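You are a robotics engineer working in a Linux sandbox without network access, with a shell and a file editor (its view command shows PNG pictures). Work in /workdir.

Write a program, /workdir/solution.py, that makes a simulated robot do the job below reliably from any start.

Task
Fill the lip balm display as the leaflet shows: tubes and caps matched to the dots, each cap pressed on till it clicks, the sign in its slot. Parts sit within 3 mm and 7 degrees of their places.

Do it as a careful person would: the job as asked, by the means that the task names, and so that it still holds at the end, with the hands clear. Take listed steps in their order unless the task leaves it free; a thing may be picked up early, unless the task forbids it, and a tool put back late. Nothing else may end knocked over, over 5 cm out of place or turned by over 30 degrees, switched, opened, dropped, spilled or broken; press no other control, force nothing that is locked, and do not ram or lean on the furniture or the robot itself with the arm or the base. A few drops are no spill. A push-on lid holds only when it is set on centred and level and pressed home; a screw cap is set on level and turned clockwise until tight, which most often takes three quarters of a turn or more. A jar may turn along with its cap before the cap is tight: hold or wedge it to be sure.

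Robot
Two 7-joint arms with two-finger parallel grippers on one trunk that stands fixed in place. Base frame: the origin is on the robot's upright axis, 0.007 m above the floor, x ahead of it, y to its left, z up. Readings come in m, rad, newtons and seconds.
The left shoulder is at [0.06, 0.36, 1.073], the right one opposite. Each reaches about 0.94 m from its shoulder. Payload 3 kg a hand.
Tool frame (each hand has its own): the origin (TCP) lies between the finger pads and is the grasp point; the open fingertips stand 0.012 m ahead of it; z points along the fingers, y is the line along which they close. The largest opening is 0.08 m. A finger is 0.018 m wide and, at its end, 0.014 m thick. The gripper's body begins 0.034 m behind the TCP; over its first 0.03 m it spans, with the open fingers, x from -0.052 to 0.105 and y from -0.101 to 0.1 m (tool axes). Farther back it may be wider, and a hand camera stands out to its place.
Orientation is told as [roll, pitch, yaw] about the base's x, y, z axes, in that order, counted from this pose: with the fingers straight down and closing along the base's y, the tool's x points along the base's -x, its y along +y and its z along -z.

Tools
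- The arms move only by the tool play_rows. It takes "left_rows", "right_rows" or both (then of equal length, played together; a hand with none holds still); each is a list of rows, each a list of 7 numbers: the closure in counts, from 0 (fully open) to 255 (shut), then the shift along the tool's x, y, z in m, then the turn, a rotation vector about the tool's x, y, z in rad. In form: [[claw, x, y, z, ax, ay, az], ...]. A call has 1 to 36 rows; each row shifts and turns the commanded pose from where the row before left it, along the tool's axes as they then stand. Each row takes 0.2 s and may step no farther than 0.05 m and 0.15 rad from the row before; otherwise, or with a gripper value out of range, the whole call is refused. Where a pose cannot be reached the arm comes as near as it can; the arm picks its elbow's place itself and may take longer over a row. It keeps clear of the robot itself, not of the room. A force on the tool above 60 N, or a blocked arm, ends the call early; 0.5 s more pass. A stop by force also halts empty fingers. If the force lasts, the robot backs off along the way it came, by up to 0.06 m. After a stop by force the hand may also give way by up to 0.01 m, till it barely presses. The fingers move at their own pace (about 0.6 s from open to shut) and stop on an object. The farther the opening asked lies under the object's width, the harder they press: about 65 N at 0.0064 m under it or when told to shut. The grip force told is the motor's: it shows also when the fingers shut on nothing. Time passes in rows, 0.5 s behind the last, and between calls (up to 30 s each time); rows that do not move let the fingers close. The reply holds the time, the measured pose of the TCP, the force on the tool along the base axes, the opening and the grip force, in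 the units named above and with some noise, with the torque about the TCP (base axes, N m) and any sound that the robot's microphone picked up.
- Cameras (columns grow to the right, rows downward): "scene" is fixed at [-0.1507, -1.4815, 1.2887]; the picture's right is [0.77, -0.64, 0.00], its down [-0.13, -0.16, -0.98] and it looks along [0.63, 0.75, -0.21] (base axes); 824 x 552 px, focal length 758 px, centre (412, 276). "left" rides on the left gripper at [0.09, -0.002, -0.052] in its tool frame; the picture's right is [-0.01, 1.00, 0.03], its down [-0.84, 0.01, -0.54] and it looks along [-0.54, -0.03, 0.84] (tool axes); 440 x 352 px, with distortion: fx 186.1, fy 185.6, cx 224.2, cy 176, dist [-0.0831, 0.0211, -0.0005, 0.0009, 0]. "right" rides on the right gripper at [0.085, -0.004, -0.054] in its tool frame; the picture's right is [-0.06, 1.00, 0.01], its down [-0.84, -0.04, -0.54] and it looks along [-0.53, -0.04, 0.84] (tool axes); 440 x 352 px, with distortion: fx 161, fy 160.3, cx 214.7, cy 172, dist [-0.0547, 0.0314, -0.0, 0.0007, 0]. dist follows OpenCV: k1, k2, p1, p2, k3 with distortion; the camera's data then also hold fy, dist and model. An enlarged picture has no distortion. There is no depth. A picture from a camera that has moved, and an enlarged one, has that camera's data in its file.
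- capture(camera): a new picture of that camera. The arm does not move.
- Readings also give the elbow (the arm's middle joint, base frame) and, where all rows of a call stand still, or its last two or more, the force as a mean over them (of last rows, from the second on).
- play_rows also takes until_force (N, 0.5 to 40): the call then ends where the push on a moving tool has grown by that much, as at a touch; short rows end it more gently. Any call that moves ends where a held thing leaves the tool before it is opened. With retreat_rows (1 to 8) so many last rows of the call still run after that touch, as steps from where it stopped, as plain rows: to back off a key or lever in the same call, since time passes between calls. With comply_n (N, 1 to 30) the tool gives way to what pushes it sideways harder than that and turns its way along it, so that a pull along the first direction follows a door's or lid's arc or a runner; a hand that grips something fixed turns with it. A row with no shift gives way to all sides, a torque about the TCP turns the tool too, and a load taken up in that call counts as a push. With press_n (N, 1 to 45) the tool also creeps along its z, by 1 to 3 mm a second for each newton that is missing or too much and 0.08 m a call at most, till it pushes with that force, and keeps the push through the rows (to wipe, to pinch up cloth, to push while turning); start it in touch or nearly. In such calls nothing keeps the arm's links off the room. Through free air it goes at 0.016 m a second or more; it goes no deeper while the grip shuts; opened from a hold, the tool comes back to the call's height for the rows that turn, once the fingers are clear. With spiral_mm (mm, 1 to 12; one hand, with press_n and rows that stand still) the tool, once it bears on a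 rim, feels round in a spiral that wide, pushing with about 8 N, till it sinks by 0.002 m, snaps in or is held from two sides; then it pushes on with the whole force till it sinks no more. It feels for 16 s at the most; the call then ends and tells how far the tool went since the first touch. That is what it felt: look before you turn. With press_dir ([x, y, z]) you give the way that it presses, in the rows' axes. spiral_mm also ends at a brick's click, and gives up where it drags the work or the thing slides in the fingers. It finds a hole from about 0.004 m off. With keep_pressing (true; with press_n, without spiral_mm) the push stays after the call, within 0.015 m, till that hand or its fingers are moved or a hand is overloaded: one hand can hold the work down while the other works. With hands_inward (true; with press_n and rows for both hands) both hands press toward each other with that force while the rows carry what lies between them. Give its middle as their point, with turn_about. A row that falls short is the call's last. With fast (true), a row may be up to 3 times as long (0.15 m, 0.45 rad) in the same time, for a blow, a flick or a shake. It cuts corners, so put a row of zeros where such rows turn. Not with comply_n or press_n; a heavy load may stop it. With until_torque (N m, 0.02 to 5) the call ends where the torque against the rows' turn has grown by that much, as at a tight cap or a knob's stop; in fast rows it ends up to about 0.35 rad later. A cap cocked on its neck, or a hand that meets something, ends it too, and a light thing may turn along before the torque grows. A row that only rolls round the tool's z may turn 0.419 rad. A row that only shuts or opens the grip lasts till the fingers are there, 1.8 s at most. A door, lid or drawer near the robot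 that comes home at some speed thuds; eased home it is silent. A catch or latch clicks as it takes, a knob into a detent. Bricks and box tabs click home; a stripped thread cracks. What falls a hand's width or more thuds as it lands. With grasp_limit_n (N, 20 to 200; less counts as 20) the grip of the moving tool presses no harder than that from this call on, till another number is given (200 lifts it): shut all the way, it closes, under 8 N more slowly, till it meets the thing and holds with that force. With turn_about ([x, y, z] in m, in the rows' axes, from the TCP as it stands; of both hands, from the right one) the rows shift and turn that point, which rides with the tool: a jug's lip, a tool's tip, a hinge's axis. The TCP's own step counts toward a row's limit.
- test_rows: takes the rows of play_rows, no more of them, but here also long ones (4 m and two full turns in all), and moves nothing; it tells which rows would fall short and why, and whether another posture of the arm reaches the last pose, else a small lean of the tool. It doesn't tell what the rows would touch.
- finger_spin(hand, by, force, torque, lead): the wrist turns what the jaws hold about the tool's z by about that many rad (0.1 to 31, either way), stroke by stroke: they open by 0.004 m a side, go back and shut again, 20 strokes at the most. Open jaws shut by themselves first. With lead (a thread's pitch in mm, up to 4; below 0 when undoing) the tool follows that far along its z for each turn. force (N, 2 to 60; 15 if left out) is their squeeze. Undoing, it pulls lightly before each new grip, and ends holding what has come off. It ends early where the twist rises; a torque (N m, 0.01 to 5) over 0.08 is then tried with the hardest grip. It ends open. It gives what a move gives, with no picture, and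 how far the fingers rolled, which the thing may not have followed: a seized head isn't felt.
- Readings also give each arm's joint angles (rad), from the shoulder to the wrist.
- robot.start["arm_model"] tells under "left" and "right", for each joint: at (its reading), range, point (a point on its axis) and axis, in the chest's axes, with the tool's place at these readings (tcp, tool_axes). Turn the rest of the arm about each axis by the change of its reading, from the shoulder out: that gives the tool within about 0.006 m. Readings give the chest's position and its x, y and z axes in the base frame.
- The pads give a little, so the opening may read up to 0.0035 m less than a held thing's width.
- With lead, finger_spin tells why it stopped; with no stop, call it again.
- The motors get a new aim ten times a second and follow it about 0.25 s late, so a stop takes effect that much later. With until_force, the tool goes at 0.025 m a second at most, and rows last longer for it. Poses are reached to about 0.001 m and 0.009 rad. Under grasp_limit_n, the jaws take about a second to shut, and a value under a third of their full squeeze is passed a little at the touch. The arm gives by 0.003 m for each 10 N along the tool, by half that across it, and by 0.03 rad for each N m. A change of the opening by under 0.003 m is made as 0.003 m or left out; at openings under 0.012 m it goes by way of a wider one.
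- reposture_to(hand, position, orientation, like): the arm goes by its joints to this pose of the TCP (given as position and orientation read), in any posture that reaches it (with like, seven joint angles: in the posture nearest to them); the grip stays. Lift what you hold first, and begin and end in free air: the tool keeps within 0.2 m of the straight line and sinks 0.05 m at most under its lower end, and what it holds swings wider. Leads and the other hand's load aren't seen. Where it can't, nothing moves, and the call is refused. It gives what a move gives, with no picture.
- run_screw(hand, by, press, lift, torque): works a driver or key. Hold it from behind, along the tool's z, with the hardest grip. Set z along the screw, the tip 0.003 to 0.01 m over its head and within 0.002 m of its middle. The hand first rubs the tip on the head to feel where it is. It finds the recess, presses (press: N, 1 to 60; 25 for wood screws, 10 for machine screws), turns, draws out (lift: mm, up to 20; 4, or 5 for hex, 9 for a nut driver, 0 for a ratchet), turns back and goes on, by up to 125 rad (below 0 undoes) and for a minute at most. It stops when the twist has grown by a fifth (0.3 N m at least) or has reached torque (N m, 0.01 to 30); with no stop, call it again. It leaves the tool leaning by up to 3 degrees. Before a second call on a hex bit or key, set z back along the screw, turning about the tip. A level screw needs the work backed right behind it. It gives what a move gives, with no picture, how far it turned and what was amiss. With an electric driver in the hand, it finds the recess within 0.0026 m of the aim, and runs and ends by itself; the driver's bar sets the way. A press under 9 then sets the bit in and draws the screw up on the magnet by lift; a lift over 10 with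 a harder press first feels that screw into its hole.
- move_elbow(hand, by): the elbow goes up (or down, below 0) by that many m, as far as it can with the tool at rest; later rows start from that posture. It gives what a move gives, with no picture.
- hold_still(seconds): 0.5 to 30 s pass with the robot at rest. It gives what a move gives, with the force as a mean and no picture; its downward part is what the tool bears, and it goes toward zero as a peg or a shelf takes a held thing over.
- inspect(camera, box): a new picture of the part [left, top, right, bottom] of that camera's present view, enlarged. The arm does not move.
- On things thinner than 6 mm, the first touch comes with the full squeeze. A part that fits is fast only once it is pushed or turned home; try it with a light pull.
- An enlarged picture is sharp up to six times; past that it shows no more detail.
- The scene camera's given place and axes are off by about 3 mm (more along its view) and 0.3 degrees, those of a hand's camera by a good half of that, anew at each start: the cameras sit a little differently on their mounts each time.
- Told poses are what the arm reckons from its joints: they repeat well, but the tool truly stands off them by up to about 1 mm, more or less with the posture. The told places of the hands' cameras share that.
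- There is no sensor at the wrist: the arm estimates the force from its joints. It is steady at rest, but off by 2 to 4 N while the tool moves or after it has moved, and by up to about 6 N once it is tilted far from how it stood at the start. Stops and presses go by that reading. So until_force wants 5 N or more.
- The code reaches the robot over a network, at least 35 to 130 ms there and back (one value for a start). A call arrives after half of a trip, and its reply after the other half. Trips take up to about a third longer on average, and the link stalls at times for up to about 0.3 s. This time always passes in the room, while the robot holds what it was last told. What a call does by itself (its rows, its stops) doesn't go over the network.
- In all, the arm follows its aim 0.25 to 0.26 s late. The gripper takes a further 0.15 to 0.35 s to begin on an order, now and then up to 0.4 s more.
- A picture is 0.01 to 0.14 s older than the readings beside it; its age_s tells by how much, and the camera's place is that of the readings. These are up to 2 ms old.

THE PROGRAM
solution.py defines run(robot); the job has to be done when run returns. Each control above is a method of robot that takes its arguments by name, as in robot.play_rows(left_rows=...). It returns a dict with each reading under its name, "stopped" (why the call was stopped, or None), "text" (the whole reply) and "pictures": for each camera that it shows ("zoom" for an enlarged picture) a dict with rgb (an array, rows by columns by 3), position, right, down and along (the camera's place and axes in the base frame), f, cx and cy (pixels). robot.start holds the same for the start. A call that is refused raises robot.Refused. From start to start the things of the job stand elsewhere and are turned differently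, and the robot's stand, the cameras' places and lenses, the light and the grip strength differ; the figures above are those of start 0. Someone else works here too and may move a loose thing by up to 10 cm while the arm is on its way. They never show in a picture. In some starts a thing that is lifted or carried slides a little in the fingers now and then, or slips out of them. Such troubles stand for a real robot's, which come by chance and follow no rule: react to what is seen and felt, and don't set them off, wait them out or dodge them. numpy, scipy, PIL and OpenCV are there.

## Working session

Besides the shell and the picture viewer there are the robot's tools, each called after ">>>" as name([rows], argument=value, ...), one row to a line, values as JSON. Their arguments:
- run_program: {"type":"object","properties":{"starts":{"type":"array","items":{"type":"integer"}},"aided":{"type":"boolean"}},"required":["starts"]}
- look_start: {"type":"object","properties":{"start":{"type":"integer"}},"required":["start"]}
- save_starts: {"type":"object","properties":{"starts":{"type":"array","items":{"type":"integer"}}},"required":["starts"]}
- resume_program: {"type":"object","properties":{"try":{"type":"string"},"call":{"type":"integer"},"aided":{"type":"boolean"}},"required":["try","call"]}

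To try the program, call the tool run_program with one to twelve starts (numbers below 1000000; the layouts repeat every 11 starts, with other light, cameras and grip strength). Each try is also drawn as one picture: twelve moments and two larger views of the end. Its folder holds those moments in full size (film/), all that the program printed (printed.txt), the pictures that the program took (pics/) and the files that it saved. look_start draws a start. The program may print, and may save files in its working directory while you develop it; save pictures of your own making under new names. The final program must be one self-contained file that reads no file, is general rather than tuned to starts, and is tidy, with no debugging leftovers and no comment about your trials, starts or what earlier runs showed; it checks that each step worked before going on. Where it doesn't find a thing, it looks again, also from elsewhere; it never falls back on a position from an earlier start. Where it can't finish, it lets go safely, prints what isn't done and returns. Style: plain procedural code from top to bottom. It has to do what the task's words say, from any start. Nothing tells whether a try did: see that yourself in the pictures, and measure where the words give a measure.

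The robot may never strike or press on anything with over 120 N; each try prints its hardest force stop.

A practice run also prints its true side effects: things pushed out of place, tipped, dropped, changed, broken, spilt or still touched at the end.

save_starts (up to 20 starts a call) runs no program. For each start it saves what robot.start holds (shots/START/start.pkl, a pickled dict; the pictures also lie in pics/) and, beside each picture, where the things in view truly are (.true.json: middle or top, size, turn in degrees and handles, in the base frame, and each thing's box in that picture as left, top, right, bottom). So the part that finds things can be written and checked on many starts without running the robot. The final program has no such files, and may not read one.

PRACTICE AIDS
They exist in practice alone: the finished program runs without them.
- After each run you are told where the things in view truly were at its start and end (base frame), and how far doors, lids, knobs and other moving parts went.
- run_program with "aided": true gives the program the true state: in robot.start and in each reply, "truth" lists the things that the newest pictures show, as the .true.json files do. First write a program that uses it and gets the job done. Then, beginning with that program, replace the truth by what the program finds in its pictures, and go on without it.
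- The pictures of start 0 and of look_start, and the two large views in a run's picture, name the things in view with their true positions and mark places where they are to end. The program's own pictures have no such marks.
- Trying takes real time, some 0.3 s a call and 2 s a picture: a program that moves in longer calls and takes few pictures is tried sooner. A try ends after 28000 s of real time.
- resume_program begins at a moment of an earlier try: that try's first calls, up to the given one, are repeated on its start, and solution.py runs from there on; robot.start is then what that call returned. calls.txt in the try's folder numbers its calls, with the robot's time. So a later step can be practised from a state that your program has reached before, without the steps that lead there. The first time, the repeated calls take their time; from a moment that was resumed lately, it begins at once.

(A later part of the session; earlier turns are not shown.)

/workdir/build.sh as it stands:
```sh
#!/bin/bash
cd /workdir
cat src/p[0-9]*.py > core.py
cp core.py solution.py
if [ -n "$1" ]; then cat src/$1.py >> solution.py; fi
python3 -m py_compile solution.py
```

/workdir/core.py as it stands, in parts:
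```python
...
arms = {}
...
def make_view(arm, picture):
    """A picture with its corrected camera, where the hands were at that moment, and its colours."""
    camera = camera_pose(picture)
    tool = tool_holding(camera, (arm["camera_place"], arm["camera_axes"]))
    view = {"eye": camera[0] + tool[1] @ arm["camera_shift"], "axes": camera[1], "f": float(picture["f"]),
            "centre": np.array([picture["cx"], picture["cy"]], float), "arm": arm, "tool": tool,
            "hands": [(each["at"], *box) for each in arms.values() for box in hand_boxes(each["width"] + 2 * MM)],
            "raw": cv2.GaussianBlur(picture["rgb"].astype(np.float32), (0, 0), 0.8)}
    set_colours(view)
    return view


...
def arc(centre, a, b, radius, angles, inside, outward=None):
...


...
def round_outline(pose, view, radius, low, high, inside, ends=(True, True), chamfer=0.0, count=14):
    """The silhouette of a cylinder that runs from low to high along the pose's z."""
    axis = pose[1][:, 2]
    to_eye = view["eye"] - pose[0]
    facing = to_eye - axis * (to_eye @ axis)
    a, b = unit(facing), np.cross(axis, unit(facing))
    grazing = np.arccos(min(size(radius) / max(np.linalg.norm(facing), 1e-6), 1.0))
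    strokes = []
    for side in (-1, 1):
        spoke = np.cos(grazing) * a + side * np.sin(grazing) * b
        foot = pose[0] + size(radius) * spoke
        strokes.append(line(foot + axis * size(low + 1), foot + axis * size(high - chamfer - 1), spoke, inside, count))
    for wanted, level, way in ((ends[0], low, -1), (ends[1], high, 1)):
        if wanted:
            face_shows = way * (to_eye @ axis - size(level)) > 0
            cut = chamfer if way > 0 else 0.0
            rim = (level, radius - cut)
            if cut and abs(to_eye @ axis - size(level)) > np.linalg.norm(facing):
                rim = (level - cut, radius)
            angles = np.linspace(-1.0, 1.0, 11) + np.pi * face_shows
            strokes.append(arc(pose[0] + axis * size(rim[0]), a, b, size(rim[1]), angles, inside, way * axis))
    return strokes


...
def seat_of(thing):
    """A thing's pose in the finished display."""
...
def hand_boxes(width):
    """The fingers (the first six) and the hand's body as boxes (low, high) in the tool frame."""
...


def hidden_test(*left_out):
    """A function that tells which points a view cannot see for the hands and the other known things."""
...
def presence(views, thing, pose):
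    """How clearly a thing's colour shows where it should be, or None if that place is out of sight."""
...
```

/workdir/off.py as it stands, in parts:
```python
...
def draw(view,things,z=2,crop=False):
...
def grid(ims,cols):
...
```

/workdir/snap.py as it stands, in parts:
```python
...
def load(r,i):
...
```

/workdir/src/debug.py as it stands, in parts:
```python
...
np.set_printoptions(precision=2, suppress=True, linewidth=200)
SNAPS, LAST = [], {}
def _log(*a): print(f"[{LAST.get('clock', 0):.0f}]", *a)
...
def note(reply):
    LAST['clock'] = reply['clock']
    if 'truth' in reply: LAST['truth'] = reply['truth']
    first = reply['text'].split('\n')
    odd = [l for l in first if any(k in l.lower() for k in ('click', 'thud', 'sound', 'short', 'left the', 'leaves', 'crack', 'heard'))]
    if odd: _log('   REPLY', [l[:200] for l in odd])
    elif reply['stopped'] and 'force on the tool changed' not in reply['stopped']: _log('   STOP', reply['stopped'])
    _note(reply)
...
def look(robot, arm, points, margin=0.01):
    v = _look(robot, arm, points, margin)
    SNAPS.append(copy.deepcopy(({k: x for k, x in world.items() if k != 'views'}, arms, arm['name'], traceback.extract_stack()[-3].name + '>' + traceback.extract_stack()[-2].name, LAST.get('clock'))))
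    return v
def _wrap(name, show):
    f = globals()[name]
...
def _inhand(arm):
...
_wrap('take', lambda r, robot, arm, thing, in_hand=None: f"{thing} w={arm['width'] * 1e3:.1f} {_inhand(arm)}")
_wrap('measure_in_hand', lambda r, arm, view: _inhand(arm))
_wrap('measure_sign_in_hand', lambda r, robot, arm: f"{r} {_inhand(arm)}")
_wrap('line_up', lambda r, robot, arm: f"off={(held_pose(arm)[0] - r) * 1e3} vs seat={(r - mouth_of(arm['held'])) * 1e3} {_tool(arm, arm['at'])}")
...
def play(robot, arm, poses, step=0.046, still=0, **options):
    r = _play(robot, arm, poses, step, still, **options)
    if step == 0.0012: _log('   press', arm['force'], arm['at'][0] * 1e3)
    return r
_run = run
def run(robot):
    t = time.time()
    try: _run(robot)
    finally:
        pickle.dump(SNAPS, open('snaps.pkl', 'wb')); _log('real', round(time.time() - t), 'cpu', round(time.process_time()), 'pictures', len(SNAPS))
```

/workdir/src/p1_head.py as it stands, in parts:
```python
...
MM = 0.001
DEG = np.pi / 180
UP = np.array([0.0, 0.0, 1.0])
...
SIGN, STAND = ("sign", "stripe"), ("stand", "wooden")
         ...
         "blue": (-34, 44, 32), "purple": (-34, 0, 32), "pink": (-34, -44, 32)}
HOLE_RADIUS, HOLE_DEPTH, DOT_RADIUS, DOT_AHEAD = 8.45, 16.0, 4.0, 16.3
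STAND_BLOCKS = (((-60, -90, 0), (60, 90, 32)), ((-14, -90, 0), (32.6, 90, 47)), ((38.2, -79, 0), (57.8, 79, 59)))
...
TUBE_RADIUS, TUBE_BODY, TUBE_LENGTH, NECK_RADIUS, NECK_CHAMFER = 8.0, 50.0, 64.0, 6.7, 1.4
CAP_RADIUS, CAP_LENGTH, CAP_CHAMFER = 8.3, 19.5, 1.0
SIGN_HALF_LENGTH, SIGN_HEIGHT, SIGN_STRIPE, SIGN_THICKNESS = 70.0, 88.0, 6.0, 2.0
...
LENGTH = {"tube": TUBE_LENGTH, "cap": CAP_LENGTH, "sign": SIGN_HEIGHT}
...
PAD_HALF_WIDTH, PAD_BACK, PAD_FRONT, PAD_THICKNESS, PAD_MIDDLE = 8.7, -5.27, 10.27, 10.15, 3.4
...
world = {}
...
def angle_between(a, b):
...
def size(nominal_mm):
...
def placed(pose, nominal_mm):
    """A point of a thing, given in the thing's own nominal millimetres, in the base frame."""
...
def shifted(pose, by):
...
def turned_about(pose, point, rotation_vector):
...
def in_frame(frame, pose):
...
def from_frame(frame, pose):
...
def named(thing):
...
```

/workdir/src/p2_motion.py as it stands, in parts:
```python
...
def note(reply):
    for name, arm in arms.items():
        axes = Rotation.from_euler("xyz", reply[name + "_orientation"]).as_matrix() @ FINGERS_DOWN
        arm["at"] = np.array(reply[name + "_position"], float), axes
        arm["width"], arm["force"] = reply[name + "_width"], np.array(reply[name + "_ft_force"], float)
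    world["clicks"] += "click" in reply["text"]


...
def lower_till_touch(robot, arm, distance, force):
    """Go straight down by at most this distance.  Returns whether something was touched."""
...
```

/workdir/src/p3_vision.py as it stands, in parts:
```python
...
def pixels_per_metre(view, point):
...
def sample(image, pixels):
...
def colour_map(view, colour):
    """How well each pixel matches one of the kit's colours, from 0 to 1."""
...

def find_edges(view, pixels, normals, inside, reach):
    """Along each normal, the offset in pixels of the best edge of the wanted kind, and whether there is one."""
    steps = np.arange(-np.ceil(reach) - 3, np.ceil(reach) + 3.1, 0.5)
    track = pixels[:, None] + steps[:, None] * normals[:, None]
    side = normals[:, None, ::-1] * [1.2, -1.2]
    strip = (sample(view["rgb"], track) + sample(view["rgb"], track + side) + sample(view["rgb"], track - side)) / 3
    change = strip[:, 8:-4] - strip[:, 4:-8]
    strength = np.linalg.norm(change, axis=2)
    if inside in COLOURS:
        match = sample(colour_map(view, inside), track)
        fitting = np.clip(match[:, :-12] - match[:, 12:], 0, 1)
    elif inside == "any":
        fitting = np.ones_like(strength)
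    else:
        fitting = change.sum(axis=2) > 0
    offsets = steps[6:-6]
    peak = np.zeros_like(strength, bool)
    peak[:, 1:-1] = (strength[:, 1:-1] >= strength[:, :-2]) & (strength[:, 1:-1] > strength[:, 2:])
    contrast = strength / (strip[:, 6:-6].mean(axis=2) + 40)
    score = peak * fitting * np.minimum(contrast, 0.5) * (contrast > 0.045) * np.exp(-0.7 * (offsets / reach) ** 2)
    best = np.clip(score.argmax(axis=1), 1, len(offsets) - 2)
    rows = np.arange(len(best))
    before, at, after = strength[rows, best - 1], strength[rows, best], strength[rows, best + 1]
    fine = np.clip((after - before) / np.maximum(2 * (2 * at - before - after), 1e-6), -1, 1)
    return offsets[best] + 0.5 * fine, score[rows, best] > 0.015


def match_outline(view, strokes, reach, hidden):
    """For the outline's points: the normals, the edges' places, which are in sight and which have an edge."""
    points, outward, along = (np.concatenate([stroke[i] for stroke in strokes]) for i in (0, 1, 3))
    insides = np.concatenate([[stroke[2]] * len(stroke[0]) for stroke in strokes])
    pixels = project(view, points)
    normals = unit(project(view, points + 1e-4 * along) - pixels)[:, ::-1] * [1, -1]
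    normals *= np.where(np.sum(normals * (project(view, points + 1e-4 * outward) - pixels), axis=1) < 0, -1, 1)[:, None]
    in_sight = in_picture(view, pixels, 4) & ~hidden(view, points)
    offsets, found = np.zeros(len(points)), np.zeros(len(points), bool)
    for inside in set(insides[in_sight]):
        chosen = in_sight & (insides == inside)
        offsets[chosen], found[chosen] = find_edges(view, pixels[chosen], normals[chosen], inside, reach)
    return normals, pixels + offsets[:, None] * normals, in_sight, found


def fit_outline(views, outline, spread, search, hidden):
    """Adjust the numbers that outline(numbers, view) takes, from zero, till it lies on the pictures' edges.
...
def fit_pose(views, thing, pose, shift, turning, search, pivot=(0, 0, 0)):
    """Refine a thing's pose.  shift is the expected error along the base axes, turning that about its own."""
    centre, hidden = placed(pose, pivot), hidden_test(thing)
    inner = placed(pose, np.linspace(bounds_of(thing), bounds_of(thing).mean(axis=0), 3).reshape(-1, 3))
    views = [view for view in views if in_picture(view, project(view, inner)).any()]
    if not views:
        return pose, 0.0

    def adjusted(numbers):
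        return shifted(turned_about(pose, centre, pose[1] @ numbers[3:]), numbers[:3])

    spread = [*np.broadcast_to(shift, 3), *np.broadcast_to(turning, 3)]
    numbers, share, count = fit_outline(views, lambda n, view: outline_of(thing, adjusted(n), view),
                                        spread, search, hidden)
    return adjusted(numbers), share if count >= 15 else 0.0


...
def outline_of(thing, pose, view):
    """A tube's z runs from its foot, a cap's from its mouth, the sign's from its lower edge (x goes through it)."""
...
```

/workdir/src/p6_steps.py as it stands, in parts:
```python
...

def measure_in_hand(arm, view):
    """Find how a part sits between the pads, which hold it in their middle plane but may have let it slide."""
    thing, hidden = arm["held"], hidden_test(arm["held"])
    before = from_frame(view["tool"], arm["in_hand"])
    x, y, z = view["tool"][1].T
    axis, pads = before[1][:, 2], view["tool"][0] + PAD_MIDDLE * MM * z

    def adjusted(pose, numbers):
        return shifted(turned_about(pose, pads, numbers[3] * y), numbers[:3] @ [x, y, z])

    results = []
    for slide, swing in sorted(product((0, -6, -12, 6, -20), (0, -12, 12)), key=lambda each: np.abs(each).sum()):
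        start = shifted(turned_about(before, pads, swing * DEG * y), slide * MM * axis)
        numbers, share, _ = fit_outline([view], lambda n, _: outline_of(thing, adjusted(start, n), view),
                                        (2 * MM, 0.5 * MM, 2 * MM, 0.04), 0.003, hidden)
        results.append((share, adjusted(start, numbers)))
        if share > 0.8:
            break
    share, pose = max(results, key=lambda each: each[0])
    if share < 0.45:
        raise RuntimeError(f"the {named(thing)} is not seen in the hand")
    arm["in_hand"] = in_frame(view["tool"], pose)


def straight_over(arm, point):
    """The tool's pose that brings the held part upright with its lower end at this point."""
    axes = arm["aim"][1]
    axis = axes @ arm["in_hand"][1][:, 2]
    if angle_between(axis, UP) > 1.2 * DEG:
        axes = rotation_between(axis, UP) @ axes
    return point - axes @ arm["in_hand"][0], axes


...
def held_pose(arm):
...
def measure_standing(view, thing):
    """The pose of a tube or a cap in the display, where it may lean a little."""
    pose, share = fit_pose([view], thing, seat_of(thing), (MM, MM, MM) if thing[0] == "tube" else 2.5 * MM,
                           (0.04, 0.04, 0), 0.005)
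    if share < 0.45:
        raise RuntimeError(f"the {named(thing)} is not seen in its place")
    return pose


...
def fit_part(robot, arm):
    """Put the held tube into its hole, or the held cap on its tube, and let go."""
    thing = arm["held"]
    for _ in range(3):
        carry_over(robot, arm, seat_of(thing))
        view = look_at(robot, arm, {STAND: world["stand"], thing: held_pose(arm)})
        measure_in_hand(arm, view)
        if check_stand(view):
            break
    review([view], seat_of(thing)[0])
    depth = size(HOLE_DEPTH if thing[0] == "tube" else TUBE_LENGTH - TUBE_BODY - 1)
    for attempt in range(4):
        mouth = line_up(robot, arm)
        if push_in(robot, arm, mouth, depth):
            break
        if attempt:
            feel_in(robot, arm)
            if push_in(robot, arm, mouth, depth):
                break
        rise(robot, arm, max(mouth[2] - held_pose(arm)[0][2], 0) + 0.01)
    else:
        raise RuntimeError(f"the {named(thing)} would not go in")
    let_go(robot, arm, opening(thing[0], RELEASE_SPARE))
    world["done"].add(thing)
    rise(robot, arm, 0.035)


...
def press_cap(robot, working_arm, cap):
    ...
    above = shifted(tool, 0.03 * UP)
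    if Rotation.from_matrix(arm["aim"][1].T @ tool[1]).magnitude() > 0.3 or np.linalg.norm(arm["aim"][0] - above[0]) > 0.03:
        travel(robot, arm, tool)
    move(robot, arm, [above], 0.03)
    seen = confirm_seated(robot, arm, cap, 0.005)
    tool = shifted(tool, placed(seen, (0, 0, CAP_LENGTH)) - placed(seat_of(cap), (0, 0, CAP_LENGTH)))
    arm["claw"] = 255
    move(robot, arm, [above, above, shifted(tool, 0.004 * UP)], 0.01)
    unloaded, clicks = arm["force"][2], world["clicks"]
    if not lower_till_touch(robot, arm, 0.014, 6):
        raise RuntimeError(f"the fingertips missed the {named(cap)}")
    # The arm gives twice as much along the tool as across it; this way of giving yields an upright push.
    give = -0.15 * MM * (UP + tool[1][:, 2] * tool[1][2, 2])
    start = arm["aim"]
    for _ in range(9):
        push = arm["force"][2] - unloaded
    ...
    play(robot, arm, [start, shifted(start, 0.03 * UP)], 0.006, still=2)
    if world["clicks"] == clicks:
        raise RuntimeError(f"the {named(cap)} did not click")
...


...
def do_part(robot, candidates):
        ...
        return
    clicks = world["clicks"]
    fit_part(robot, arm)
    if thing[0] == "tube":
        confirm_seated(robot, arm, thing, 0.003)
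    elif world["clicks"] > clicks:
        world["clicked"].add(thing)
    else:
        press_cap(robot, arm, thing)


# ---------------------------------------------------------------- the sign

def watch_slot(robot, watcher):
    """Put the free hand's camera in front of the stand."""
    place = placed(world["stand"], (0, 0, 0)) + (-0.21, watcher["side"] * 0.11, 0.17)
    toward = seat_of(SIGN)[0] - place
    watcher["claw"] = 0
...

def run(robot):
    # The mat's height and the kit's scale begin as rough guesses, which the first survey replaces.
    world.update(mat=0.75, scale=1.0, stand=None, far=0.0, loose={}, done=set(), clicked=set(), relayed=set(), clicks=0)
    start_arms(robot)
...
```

```bash
cd /workdir && python3 - <<'EOF'
import re
def sub(f,a,b,n=1):
    s=open(f).read(); assert s.count(a)>=1,(f,a); open(f,'w').write(s.replace(a,b) if n==0 else s.replace(a,b,n))
sub('src/p1_head.py','8.45, 16.0, 4.0, 16.3','8.45, 20.0, 4.0, 16.3')
sub('src/p1_head.py','CAP_RADIUS, CAP_LENGTH, CAP_CHAMFER = 8.3, 19.5, 1.0','CAP_RADIUS, CAP_LENGTH, CAP_CHAMFER, CAP_PROUD = 8.25, 19.5, 1.0, 2.0')
sub('src/p2_motion.py','''    world["clicks"] += "click" in reply["text"]''','''    world["clicks"] += "snap" in reply["text"] or "click" in reply["text"]''')
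sub('src/p3_vision.py','''def find_edges(view, pixels, normals, inside, reach):
    """Along each normal, the offset in pixels of the best edge of the wanted kind, and whether there is one."""''','''def find_edges(view, pixels, normals, inside, reach, sheen):
    """Along each normal, the offset in pixels of the best edge of the wanted kind, and whether there is one.

    A glossy part may show its colour only from sheen pixels inside its edge.
    """''')
sub('src/p3_vision.py','''        match = sample(colour_map(view, inside), track)
        fitting = np.clip(match[:, :-12] - match[:, 12:], 0, 1)''','''        deep, within, beyond = (sample(colour_map(view, inside), track[:, 6:-6] + away * normals[:, None])
                                for away in (-sheen, -3, 3))
        fitting = np.clip(np.maximum(deep, within) - beyond, 0, 1)''')
sub('src/p3_vision.py','''    offsets, found = np.zeros(len(points)), np.zeros(len(points), bool)
''','''    offsets, found = np.zeros(len(points)), np.zeros(len(points), bool)
    sheen = max(1.5 * MM * pixels_per_metre(view, points[0]), 3)
''')
sub('src/p3_vision.py','find_edges(view, pixels[chosen], normals[chosen], inside, reach)','find_edges(view, pixels[chosen], normals[chosen], inside, reach, sheen)')
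sub('src/p3_vision.py','centre, hidden = placed(pose, pivot), hidden_test(thing)','centre, hidden = placed(pose, pivot), hidden_test(thing, ("tube", thing[1]))')

s=open('src/p6_steps.py').read()
a=s.index('def measure_in_hand'); b=s.index('def straight_over')
s=s[:a]+'''def measure_in_hand(arm, view):
    """Find how a part sits between the pads, which hold it in their middle plane but may have let it slide."""
    thing, hidden = arm["held"], hidden_test(arm["held"])
    before = from_frame(view["tool"], arm["in_hand"])
    _, y, z = view["tool"][1].T
    axis, pads = before[1][:, 2], view["tool"][0] + PAD_MIDDLE * MM * z
    spread = (0.6 * MM, 0.5 * MM, 2 * MM, 0.03 if thing[0] == "tube" else 0.01)

    def adjusted(pose, numbers):
        return shifted(turned_about(pose, pads, numbers[3] * y), numbers[:3] @ [np.cross(y, axis), y, axis])

    results = []
    for swing, slide in product((0, -12, 12), (0, -6, -12, 6, -20)):
        start = shifted(turned_about(before, pads, swing * DEG * y), slide * MM * axis)
        numbers, share, _ = fit_outline([view], lambda n, _: outline_of(thing, adjusted(start, n), view),
                                        spread, 0.003, hidden)
        results.append((share - 0.2 * (swing != 0), adjusted(start, numbers)))
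        if share > 0.75:
            break
    share, pose = max(results, key=lambda each: each[0])
    if share < 0.35:
        raise RuntimeError(f"the {named(thing)} is not seen in the hand")
    arm["in_hand"] = in_frame(view["tool"], pose)


'''+s[b:]
a=s.index('    unloaded, clicks = arm["force"][2]'); b=s.index('    if world["clicks"] == clicks:')
s=s[:a]+'''    clicks = world["clicks"]
    if not lower_till_touch(robot, arm, 0.018, 6):
        raise RuntimeError(f"the fingertips missed the {named(cap)}")
    start, down = arm["aim"], (-UP @ arm["aim"][1]).tolist()
    for force in (13, 21, 29, 37, 45, 45, None):
        # The arm bends under the load, which would carry the fingertips aside.
        steady = shifted(arm["aim"], (start[0] - arm["at"][0]) * (1, 1, 0))
        if force:
            stopped = play(robot, arm, [steady], still=2, press_n=force, press_dir=down)
        else:
            stopped = play(robot, arm, [shifted(steady, -0.006 * UP)], 0.001, still=2)
        if stopped or world["clicks"] > clicks:
            break
    eased = shifted(start, 0.8 * MM * max(arm["force"][2], 0) * UP)
    play(robot, arm, [eased, shifted(eased, 0.03 * UP)], 0.012, still=2)
'''+s[b:]
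s=s.replace('TUBE_LENGTH - TUBE_BODY - 1)','TUBE_LENGTH - TUBE_BODY - CAP_PROUD)')
s=s.replace('''    pose, share = fit_pose([view], thing, seat_of(thing), (MM, MM, MM) if thing[0] == "tube" else 2.5 * MM,
                           (0.04, 0.04, 0), 0.005)''','''    loose_cap = thing[0] == "cap" and thing not in world["clicked"]
    start = shifted(seat_of(thing), loose_cap * size(CAP_PROUD) * UP)
    pose, share = fit_pose([view], thing, start, (0.6 * MM, 0.6 * MM, 2 * MM), (0.02, 0.02, 0), 0.005)''')
open('src/p6_steps.py','w').write(s)

s=open('src/debug.py').read()
s=s.replace("    if step == 0.0012: _log('   press', arm['force'], arm['at'][0] * 1e3)","    if 'press_n' in options: _log('   press', options['press_n'], arm['force'], arm['at'][0] * 1e3)")
s=s.replace("('click', 'thud',","('snap', 'click', 'thud',")
s=s.replace("LAST.get('clock'))))\n","LAST.get('clock'))))\n    TRUTHS.append(LAST.get('truth'))\n")
s=s.replace("SNAPS, LAST = [], {}","SNAPS, TRUTHS, LAST = [], [], {}")
s=s.replace("""def run(robot):
    t = time.time()
    try: _run(robot)""","""class _Robot:
    def __init__(self, robot): self.robot = robot
    def __getattr__(self, name): return getattr(self.robot, name)
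    def inspect(self, **k):
        r = self.robot.inspect(**k)
        LAST['truth'] = r.get('truth')
        return r
def run(robot):
    t = time.time()
    try: _run(_Robot(robot))""")
s=s.replace("pickle.dump(SNAPS, open('snaps.pkl', 'wb'));","pickle.dump(SNAPS, open('snaps.pkl', 'wb')); pickle.dump(TRUTHS, open('truths.pkl', 'wb'));")
s=s.replace("_wrap('measure_in_hand', lambda r, arm, view: _inhand(arm))","""def _err(thing, pose):
    T = LAST.get('truth')
    if not T: return ''
    T = T['things'] if isinstance(T, dict) else T
    c = placed(pose, (0, 0, LENGTH[thing[0]] / 2))
    T = [t for t in T if thing[0] in t['name']]
    if not T: return ' no truth'
    t = min(T, key=lambda t: np.linalg.norm(c - t['centre']))
    return f" err={(c - t['centre']) * 1e3} true tilt={t.get('tilt')} mine={np.degrees(angle_between(pose[1][:, 2], UP)):.1f}"
_wrap('measure_in_hand', lambda r, arm, view: _inhand(arm) + _err(arm['held'], held_pose(arm)))""")
s=s.replace("""f"{r} {_inhand(arm)}")""","""f"{r} {_inhand(arm)}" + _err(SIGN, held_pose(arm)))""")
open('src/debug.py','w').write(s)
EOF
./build.sh && python3 - <<'EOF'
import sys; sys.path.insert(0,'/workdir')
from snap import *
ims=[]
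for i in (17,18,22,24,26,42,44,60,62,80,82):
    v=load('007',i); arm=v['arm']; b=arm['in_hand']
    if i in (18,24,26,44,62,82): arm['in_hand']=b=last
    C.measure_in_hand(arm,v); last=a=arm['in_hand']
    ang=lambda R:round(np.degrees(np.arctan2(R[0, 2], -R[2, 2])),1)
    print(i,b[0]*1e3,ang(b[1]),'->',a[0]*1e3,ang(a[1]))
    ims.append(draw(v,{arm['held']:C.held_pose(arm)},z=3,crop=True))
for i in (19,27,83,96):
    v=load('007',i); th=('tube','red') if i==19 else ('cap','red')
    p=C.measure_standing(v,th); print(i,(p[0]-C.seat_of(th)[0])*1e3)
    ims.append(cv2.resize(draw(v,{th:p},z=3,crop=True),None,fx=.6,fy=.6))
cv2.imwrite('v/a.png',grid(ims,8))
EOF
```

```text
17 [ 9.48 -0.   43.4 ] -14.9 -> [ 7.68 -0.38 43.86] -13.0
18 [ 7.68 -0.38 43.86] -13.0 -> [ 7.81 -0.23 43.87] -13.0
22 [ 4.64 -0.   16.17] -20.1 -> [ 4.5  -0.05 15.9 ] -20.1
24 [ 4.5  -0.05 15.9 ] -20.1 -> [ 4.63 -0.12 15.77] -20.0
26 [ 4.63 -0.12 15.77] -20.0 -> [ 4.64 -0.13 15.78] -20.0
42 [ 4.13  0.   16.73] -19.5 -> [ 3.91 -0.06 17.04] -19.7
44 [ 3.91 -0.06 17.04] -19.7 -> [ 3.61 -0.12 17.2 ] -19.7
60 [ 4.08  0.   16.16] -19.4 -> [ 6.62  0.16 15.72] -31.4
62 [ 6.62  0.16 15.72] -31.4 -> [ 6.55  0.04 15.78] -31.4
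80 [ 3.95 -0.   15.71] -19.6 -> [ 3.84 -0.03 15.49] -19.6
82 [ 3.84 -0.03 15.49] -19.6 -> [ 3.88 -0.18 15.48] -19.6
19 [-0.26  0.2   0.07]
27 [-0.02  0.25  2.01]
83 [0.32 0.1  2.11]
96 [0.25 0.85 0.61]
```

View /workdir/v/a.png

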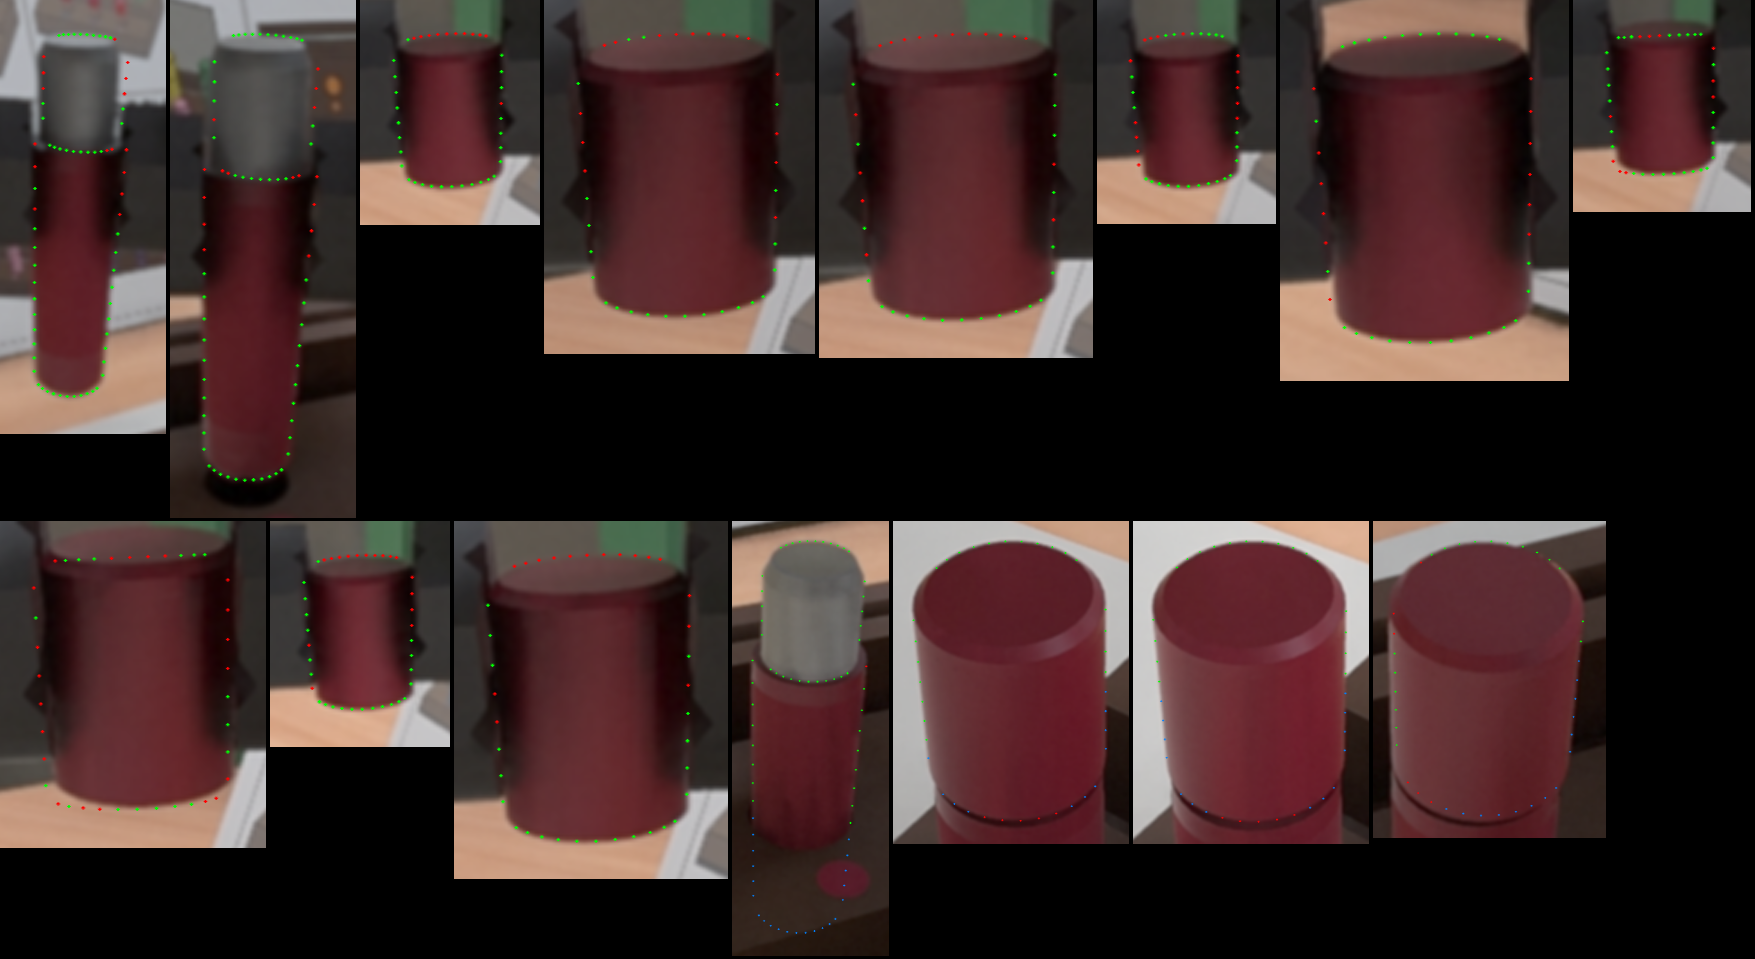

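```bash
cd /workdir && cat > ed.py <<'EOF'
def sub(f,a,b,n=1):
    f='src/'+f if not f.startswith('src/') else f
    import glob
    f=glob.glob(f+'*')[0]
    s=open(f).read(); assert s.count(a)>=1,(f,a); open(f,'w').write(s.replace(a,b) if n==0 else s.replace(a,b,n))
def func(f,name,new):
    """replace top-level function `name` by the text new"""
    import glob,re
    f=glob.glob('src/'+f+'*')[0]; s=open(f).read()
    a=s.index(f'\ndef {name}(')+1
    m=re.search(r'\n\n\n(?=def |# ---)',s[a:]); b=a+m.start() if m else len(s)-1
    new=new.strip('\n')
    if not new: open(f,'w').write(s[:a]+s[b+3:]); return
    open(f,'w').write(s[:a]+new+s[b:])
EOF
python3 - <<'EOF'
from ed import *
sub('p3','''            "hands": [(each["at"], *box) for each in arms.values() for box in hand_boxes(each["width"] + 2 * MM)],''','''            "hands": [(each["at"], *box) for each in arms.values()
                      for box in hand_boxes(each["width"] + (0 if each["held"] else 2 * MM))],''')
sub('p3','''            face_shows = way * (to_eye @ axis - size(level)) > 0
            cut = chamfer if way > 0 else 0.0
            rim = (level, radius - cut)
            if cut and abs(to_eye @ axis - size(level)) > np.linalg.norm(facing):
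                rim = (level - cut, radius)
            angles = np.linspace(-1.0, 1.0, 11) + np.pi * face_shows
            strokes.append(arc(pose[0] + axis * size(rim[0]), a, b, size(rim[1]), angles, inside, way * axis))''','''            elevation = np.arctan2(way * (to_eye @ axis - size(level)), np.linalg.norm(facing))
            cut = chamfer if way > 0 else 0.0
            rim = (level - cut, radius) if abs(elevation) > 45 * DEG else (level, radius - cut)
            angles = np.linspace(-1.0, 1.0, 11) + np.pi * (elevation > 0)
            mirrors = 0 < elevation < 25 * DEG
            strokes.append(arc(pose[0] + axis * size(rim[0]), a, b, size(rim[1]), angles,
                               "any" if mirrors else inside, way * axis))''')
EOF
./build.sh && cat > t_hand.py <<'EOF'
from snap import *
ims=[]
for i in (17,18,22,24,26,42,44,60,62,80,82):
    v=load('007',i); arm=v['arm']; b=arm['in_hand']
    if i in (18,24,26,44,62,82): arm['in_hand']=b=last
    C.measure_in_hand(arm,v); last=a=arm['in_hand']
    ang=lambda R:round(np.degrees(np.arctan2(R[0, 2], -R[2, 2])),1)
    print(i,b[0]*1e3,ang(b[1]),'->',a[0]*1e3,ang(a[1]))
    ims.append(draw(v,{arm['held']:C.held_pose(arm)},z=3,crop=True))
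cv2.imwrite('v/a.png',grid(ims,11))
EOF
python3 t_hand.py; ./build.sh debug
```

```text
17 [ 9.48 -0.   43.4 ] -14.9 -> [ 7.67 -0.39 43.87] -13.1
18 [ 7.67 -0.39 43.87] -13.1 -> [ 7.82 -0.21 43.88] -13.0
22 [ 4.64 -0.   16.17] -20.1 -> [ 4.55 -0.15 15.83] -20.1
24 [ 4.55 -0.15 15.83] -20.1 -> [ 4.69 -0.16 15.71] -20.0
26 [ 4.69 -0.16 15.71] -20.0 -> [ 4.72 -0.13 15.69] -20.0
42 [ 4.13  0.   16.73] -19.5 -> [ 3.91 -0.1  17.04] -19.7
44 [ 3.91 -0.1  17.04] -19.7 -> [ 3.63 -0.19 17.18] -19.8
60 [ 4.08  0.   16.16] -19.4 -> [ 4.07 -0.07 15.86] -19.4
62 [ 4.07 -0.07 15.86] -19.4 -> [ 4.28 -0.08 15.71] -19.3
80 [ 3.95 -0.   15.71] -19.6 -> [ 3.83 -0.13 15.5 ] -19.6
82 [ 3.83 -0.13 15.5 ] -19.6 -> [ 3.92 -0.15 15.42] -19.5
```

>>> run_program(starts=[1], aided=true)

```text
start 1: the program ran to its end; ended at 531 s after 375 calls; force stops 0; side effects: none; picture: runs/009_start1/film.png
truly, at the start (base frame, m): lip balm display stand middle [0.787, -0.039, 0.786], turned -98.0 degrees; open lip balm tube middle [0.794, 0.172, 0.789], turned 98.0 degrees; open lip balm tube middle [0.839, 0.158, 0.789], turned -33.0 degrees; open lip balm tube middle [0.757, 0.129, 0.789], turned 79.0 degrees; open lip balm tube middle [0.818, 0.133, 0.789], turned 124.0 degrees; open lip balm tube middle [0.829, 0.277, 0.789], turned -45.0 degrees; open lip balm tube middle [0.846, 0.187, 0.789], turned 54.0 degrees; open lip balm tube middle [0.782, 0.236, 0.789], turned -155.0 degrees; header sign middle [0.872, -0.28, 0.8], turned 86.0 degrees; lip balm cap middle [0.733, -0.292, 0.768], turned -12.0 degrees; lip balm cap middle [0.793, -0.263, 0.768], turned 147.0 degrees; lip balm cap middle [0.815, -0.284, 0.768], turned -39.0 degrees; lip balm cap middle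 [0.801, -0.331, 0.768], turned -44.0 degrees; lip balm cap middle [0.812, -0.215, 0.768], turned 47.0 degrees; lip balm cap middle [0.741, -0.205, 0.768], turned -52.0 degrees; lip balm cap middle [0.751, -0.338, 0.768], turned 105.0 degrees
truly, at the end (base frame, m): lip balm display stand middle [0.787, -0.039, 0.786], turned -98.0 degrees; open lip balm tube middle [0.806, 0.022, 0.814], turned 128.0 degrees; open lip balm tube middle [0.8, -0.019, 0.814], turned -142.0 degrees; open lip balm tube middle [0.793, -0.06, 0.814], turned 99.0 degrees; open lip balm tube middle [0.788, -0.101, 0.814], turned 114.0 degrees; open lip balm tube middle [0.761, 0.006, 0.8], turned -5.0 degrees; open lip balm tube middle [0.846, 0.187, 0.789], turned 54.0 degrees; open lip balm tube middle [0.782, 0.236, 0.789], turned -155.0 degrees; header sign middle [0.872, -0.28, 0.8], turned 86.0 degrees; lip balm cap middle [0.806, 0.022, 0.84], turned -32.0 degrees; lip balm cap middle [0.8, -0.019, 0.84], turned -134.0 degrees; lip balm cap middle [0.793, -0.06, 0.84], turned 11.0 degrees; lip balm cap middle [0.788, -0.101, 0.84], turned -33.0 degrees; lip balm cap middle [0.812, -0.215, 0.768], turned 47.0 degrees; lip balm cap middle [0.741, -0.205, 0.768], turned -52.0 degrees; lip balm cap middle [0.751, -0.338, 0.768], turned 105.0 degrees
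 -1.8 11.4] [ 788.4 -101.8  862.6]
[321]    press 21 [-1.2 -1.7 20.9] [ 788.1 -102.1  862.3]
[323]    press 29 [-1.3 -2.3 27.7] [ 788.4 -101.8  862.1]
[324]    press 37 [-1.9 -1.7 35.6] [ 789.2 -102.   861.6]
[325]    REPLY ['heard: snap']
[325]    press 45 [-2.  -2.7 43.1] [ 788.5 -102.4  860.7]
[327] press_cap #59 ('cap', 'green') ok
[327] plan_part #59 ('tube', 'blue') cost=0.8 left p=[828.98 277.18 808.19] spin=-50 tilt=10 stretch=0.664
[347] take #61 ('tube', 'blue') w=14.1 in_hand=[ 8.66  0.   48.52] ang=-9.6
[351] measure_in_hand #62 in_hand=[ 7.39 -0.21 48.85] ang=-8.4 err=[-0.64 -0.21  0.97] true tilt=0 mine=1.1
[353] measure_in_hand #63 in_hand=[ 7.03 -0.19 48.97] ang=-8.1 err=[-0.18  0.2   0.7 ] true tilt=1 mine=0.2
[353] line_up #63 off=[-0.08  0.15  6.38] vs seat=[0. 0. 0.] left p=[759.8   7.4 845. ] spin=-10 tilt=8 stretch=0.668
[355] push_in #63 True off=[  0.78  -0.5  -20.06] F=[-0.9  0.   6. ]
[360] confirm_seated #64 ('tube', 'blue') [-0.47 -0.37  0.57] [-0.83  0.23]
[360] plan_part #64 ('tube', 'purple') cost=3.1 left p=[844.77 188.68 806.71] spin=-60 tilt=25 stretch=0.669
Trouble: the pink tube is no longer where it was
[383] survey #77 mat=0.7592 k=0.9429 stand=[786.5  -40.26 758.24] -8.2 loose=6 lying=[]
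[383] plan_part #77 ('tube', 'purple') cost=3.1 left p=[845.47 188.2  807.74] spin=-60 tilt=25 stretch=0.670
Trouble: the pink tube is no longer where it was
[416] survey #90 mat=0.7592 k=0.9429 stand=[786.3  -40.32 758.28] -8.0 loose=6 lying=[]
[416] plan_part #90 ('tube', 'purple') cost=3.1 left p=[845.21 188.08 807.96] spin=-60 tilt=25 stretch=0.670
Trouble: the pink tube is no longer where it was
[448] survey #103 mat=0.7592 k=0.9429 stand=[786.13 -40.52 758.31] -8.0 loose=6 lying=[]
[448] plan_part #103 ('tube', 'purple') cost=3.1 left p=[845.36 187.9  807.51] spin=-60 tilt=25 stretch=0.670
Trouble: the pink tube is no longer where it was
[478] survey #116 mat=0.7592 k=0.9429 stand=[786.02 -40.56 758.48] -8.0 loose=6 lying=[]
[478] plan_part #116 ('tube', 'purple') cost=3.1 left p=[845.29 187.83 808.68] spin=-60 tilt=25 stretch=0.670
Trouble: the pink tube is no longer where it was
[512] survey #129 mat=0.7592 k=0.9429 stand=[785.91 -40.57 758.47] -8.0 loose=6 lying=[]
[512] plan_part #129 ('tube', 'purple') cost=3.1 left p=[845.1  187.81 808.7 ] spin=-60 tilt=25 stretch=0.670
Trouble: the pink tube is no longer where it was
Not done: purple tube, pink tube, blue cap, purple cap, pink cap, sign
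[531] real 443 cpu 38 pictures 131
```

```bash
cd /workdir && grep -v "  press" runs/009_start1/printed.txt | cut -c1-170 | head -75; python3 -c "
from snap import *
ims=[]
for i in (60,65,78):
    v=load('009',i); P=C.world['loose']
    print({t:(None if (s:=C.presence([v],t,p)) is None else round(float(s),2)) for t,p in P.items()})
    ims.append(draw(v,{t:p for t,p in P.items() if t[0]=='tube'},z=1.5))
cv2.imwrite('v/a.png',grid(ims,4))
"
```

```text
[4] calibrate_camera #1 left [ 0.09  0.92 -3.17]
[6] calibrate_camera #2 right [-1.48  0.85 -0.54]
[16] survey #14 mat=0.7592 k=0.9429 stand=[785.99 -40.52 758.26] -8.0 loose=15 lying=[]
[16] plan_part #14 ('tube', 'red') cost=0.4 left p=[793.11 172.27 803.81] spin=-50 tilt=15 stretch=0.634
[40] take #16 ('tube', 'red') w=14.4 in_hand=[10.57  0.   43.36] ang=-15.0
[43] measure_in_hand #17 in_hand=[ 8.41 -0.02 43.85] ang=-12.8 err=[-0.07 -0.03  0.32] true tilt=0 mine=2.3
[45] measure_in_hand #18 in_hand=[ 8.66  0.07 43.89] ang=-13.1 err=[-0.48  0.52  0.15] true tilt=2 mine=0.5
[47] line_up #18 off=[0.31 0.16 3.54] vs seat=[0. 0. 0.] left p=[803.1  23.1 851.5] spin=-20 tilt=13 stretch=0.686
[50] push_in #18 True off=[  0.57  -0.17 -20.11] F=[ 1.1 -0.6  0.5]
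[52] confirm_seated #19 ('tube', 'red') [-0.29  0.17 -0.25] [-0.55  0.7 ]
[52] plan_part #19 ('tube', 'orange') cost=2.7 left p=[837.15 159.14 808.27] spin=50 tilt=20 stretch=0.692
[67] take #21 ('tube', 'orange') w=14.4 in_hand=[16.02 -0.   46.33] ang=-19.8
[72] measure_in_hand #22 in_hand=[14.16 -0.4  46.65] ang=-17.8 err=[-0.27  1.03  0.47] true tilt=1 mine=1.9
[74] measure_in_hand #23 in_hand=[13.83 -0.32 47.35] ang=-17.4 err=[ 0.13  1.14 -0.63] true tilt=2 mine=0.5
[77] line_up #23 off=[0.15 0.51 2.26] vs seat=[0. 0. 0.] left p=[798.6 -15.9 854.4] spin=-60 tilt=18 stretch=0.693
[78] push_in #23 False off=[ 0.45  0.48 -0.47] F=[ 1.7 -0.2  1. ]
[80] measure_in_hand #24 in_hand=[13.57 -0.41 47.82] ang=-17.0 err=[ 0.33  0.65 -0.81] true tilt=2 mine=0.9
[83] line_up #24 off=[-0.22 -0.42  3.41] vs seat=[0. 0. 0.] left p=[798.1 -16.7 856. ] spin=-60 tilt=18 stretch=0.692
[85] push_in #24 True off=[  1.03  -0.94 -20.98] F=[0.7 1.6 7.5]
[90] confirm_seated #25 ('tube', 'orange') [-0.12  0.44  0.25] [-0.3   0.87]
[90] plan_part #25 ('tube', 'yellow') cost=1.9 right p=[755.7  127.89 807.21] spin=20 tilt=25 stretch=0.694
[109] take #27 ('tube', 'yellow') w=14.1 in_hand=[19.18  0.   45.31] ang=-25.0
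[112] measure_in_hand #28 in_hand=[18.91  0.22 44.87] ang=-24.5 err=[ 0.73  0.15 -0.58] true tilt=1 mine=0.5
[114] measure_in_hand #29 in_hand=[18.96  0.01 44.85] ang=-24.5 err=[ 0.25 -0.61  0.02] true tilt=1 mine=0.6
[116] line_up #29 off=[0.34 0.69 3.09] vs seat=[0. 0. 0.] right p=[792.2 -62.5 854. ] spin=40 tilt=25 stretch=0.630
[119] push_in #29 True off=[  1.21   0.41 -19.84] F=[-0.7  1.8 -0.1]
[122] confirm_seated #30 ('tube', 'yellow') [-0.24 -0.31  0.36] [-0.9  -0.29]
[122] plan_part #30 ('tube', 'green') cost=4.2 left p=[816.02 131.88 807.61] spin=-50 tilt=25 stretch=0.644
[140] take #32 ('tube', 'green') w=14.1 in_hand=[19.41 -0.   45.69] ang=-25.0
[142] measure_in_hand #33 in_hand=[18.09 -0.46 45.58] ang=-23.7 err=[ 0.52  0.83 -0.09] true tilt=1 mine=1.1
[144] measure_in_hand #34 in_hand=[18.19 -0.53 45.4 ] ang=-23.6 err=[-0.21  0.43  0.39] true tilt=1 mine=0.1
[147] line_up #34 off=[-0.24 -0.35  4.89] vs seat=[0. 0. 0.] left p=[786.5 -98.9 856.2] spin=-60 tilt=24 stretch=0.706
[149] push_in #34 True off=[  0.28  -0.37 -19.63] F=[1.2 0.5 3.3]
[152] confirm_seated #35 ('tube', 'green') [-0.19  0.04  0.11] [-0.07  0.88]
[152] plan_part #35 ('cap', 'red') cost=0.7 right p=[ 731.87 -294.62  775.48] spin=60 tilt=20 stretch=0.562
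[173] take #37 ('cap', 'red') w=14.8 in_hand=[ 5.4  -0.   15.97] ang=-20.2
[177] measure_in_hand #38 in_hand=[ 5.34 -0.12 15.97] ang=-20.2 err=[-0.62 -1.05  0.06] true tilt=0 mine=0.2
[179] measure_in_hand #40 in_hand=[ 5.48 -0.13 15.85] ang=-20.1 err=[ 0.05 -1.48 -0.57] true tilt=0 mine=0.3
[182] line_up #40 off=[-0.46 -0.41  3.58] vs seat=[-0.96  0.45  0.33] right p=[803.   20.  864.7] spin=40 tilt=20 stretch=0.683
[183] push_in #40 True off=[  0.07  -0.1  -13.17] F=[-0.3  0.7  4. ]
[187] plan_press #40 ('cap', 'red') cost=3.2 right p=[807.08  21.44 862.55] spin=30 tilt=15 stretch=0.701
[188] confirm_seated #41 ('cap', 'red') [-0.55  0.26  1.57] [-0.15  0.39]
[198]    REPLY ['heard: snap']
[200] press_cap #41 ('cap', 'red') ok
[200] plan_part #41 ('cap', 'orange') cost=0.5 right p=[ 792.79 -264.8   775.17] spin=-30 tilt=15 stretch=0.621
[214] take #43 ('cap', 'orange') w=15.2 in_hand=[ 4.28 -0.   16.8 ] ang=-15.0
[220] measure_in_hand #44 in_hand=[ 4.3  -0.23 16.81] ang=-15.0 err=[ 0.25 -1.15 -0.06] true tilt=1 mine=0.5
[221] measure_in_hand #46 in_hand=[ 4.38 -0.21 16.73] ang=-15.0 err=[-0.74 -1.21  0.2 ] true tilt=1 mine=0.6
[223] line_up #46 off=[ 0.02 -0.09  4.9 ] vs seat=[-0.87 -0.11  0.58] right p=[798.  -21.1 866.6] spin=50 tilt=16 stretch=0.677
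[224] push_in #46 True off=[  0.72   0.25 -12.72] F=[-2.5  1.   6. ]
[229] plan_press #46 ('cap', 'orange') cost=1.5 right p=[802.45 -18.95 862.07] spin=30 tilt=10 stretch=0.695
[232] confirm_seated #47 ('cap', 'orange') [-0.56 -0.03  2.02] [-0.46  0.08]
[242]    REPLY ['heard: snap']
[244] press_cap #47 ('cap', 'orange') ok
[244] plan_part #47 ('cap', 'yellow') cost=0.4 right p=[ 813.39 -285.71  774.9 ] spin=20 tilt=15 stretch=0.631
[259] take #49 ('cap', 'yellow') w=15.2 in_hand=[ 3.04 -0.   16.15] ang=-15.4
[263] measure_in_hand #50 in_hand=[ 2.94 -0.22 16.19] ang=-15.4 err=[-0.17 -1.23  0.01] true tilt=1 mine=0.5
[265] measure_in_hand #52 in_hand=[ 3.24 -0.12 15.92] ang=-15.3 err=[-0.39 -2.24 -0.11] true tilt=1 mine=0.7
[266] line_up #52 off=[-0.18  0.02  4.63] vs seat=[-1.25 -1.11  0.59] right p=[792.  -64.4 865.3] spin=70 tilt=16 stretch=0.666
[268] push_in #52 True off=[  0.7    0.27 -13.01] F=[-0.5  1.6  5.1]
[273] plan_press #52 ('cap', 'yellow') cost=0.6 right p=[798.58 -60.49 861.74] spin=20 tilt=5 stretch=0.691
[277] confirm_seated #53 ('cap', 'yellow') [-0.67  0.1   1.17] [-0.2  -0.14]
[285]    REPLY ['heard: snap']
[287] press_cap #53 ('cap', 'yellow') ok
[287] plan_part #53 ('cap', 'green') cost=0.0 right p=[ 800.23 -332.5   774.94] spin=50 tilt=5 stretch=0.648
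[300] take #55 ('cap', 'green') w=15.2 in_hand=[ 1.33 -0.   16.54] ang=-5.1
[303] measure_in_hand #56 in_hand=[ 1.24 -0.13 16.68] ang=-5.1 err=[-0.23 -1.29  0.47] true tilt=1 mine=0.5
[305] measure_in_hand #58 in_hand=[ 1.38 -0.09 16.54] ang=-5.1 err=[-0.74 -1.21 -0.2 ] true tilt=1 mine=0.5
[307] line_up #58 off=[0.   0.33 3.03] vs seat=[-1.16 -0.12  0.96] right p=[ 786.5 -103.   864.4] spin=60 tilt=6 stretch=0.667
[309] push_in #58 True off=[  0.26   0.37 -13.12] F=[-0.7 -0.6  4.6]
[313] plan_press #58 ('cap', 'green') cost=0.0 right p=[ 787.86 -103.05  861.21] spin=60 tilt=0 stretch=0.684
[315] confirm_seated #59 ('cap', 'green') [-0.7  -0.13  2.56] [-0.48 -0.08]
[325]    REPLY ['heard: snap']
[327] press_cap #59 ('cap', 'green') ok
[327] plan_part #59 ('tube', 'blue') cost=0.8 left p=[828.98 277.18 808.19] spin=-50 tilt=10 stretch=0.664
{('sign', 'stripe'): None, ('tube', 'blue'): 0.45, ('tube', 'purple'): 0.55, ('tube', 'pink'): 0.4, ('cap', 'blue'): None, ('cap', 'purple'): None, ('cap', 'pink'): None}
{('sign', 'stripe'): None, ('tube', 'purple'): 0.41, ('tube', 'pink'): 0.0, ('cap', 'blue'): None, ('cap', 'purple'): None, ('cap', 'pink'): None}
{('sign', 'stripe'): None, ('tube', 'purple'): 0.47, ('tube', 'pink'): 0.06, ('cap', 'blue'): None, ('cap', 'purple'): None, ('cap', 'pink'): None}
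```

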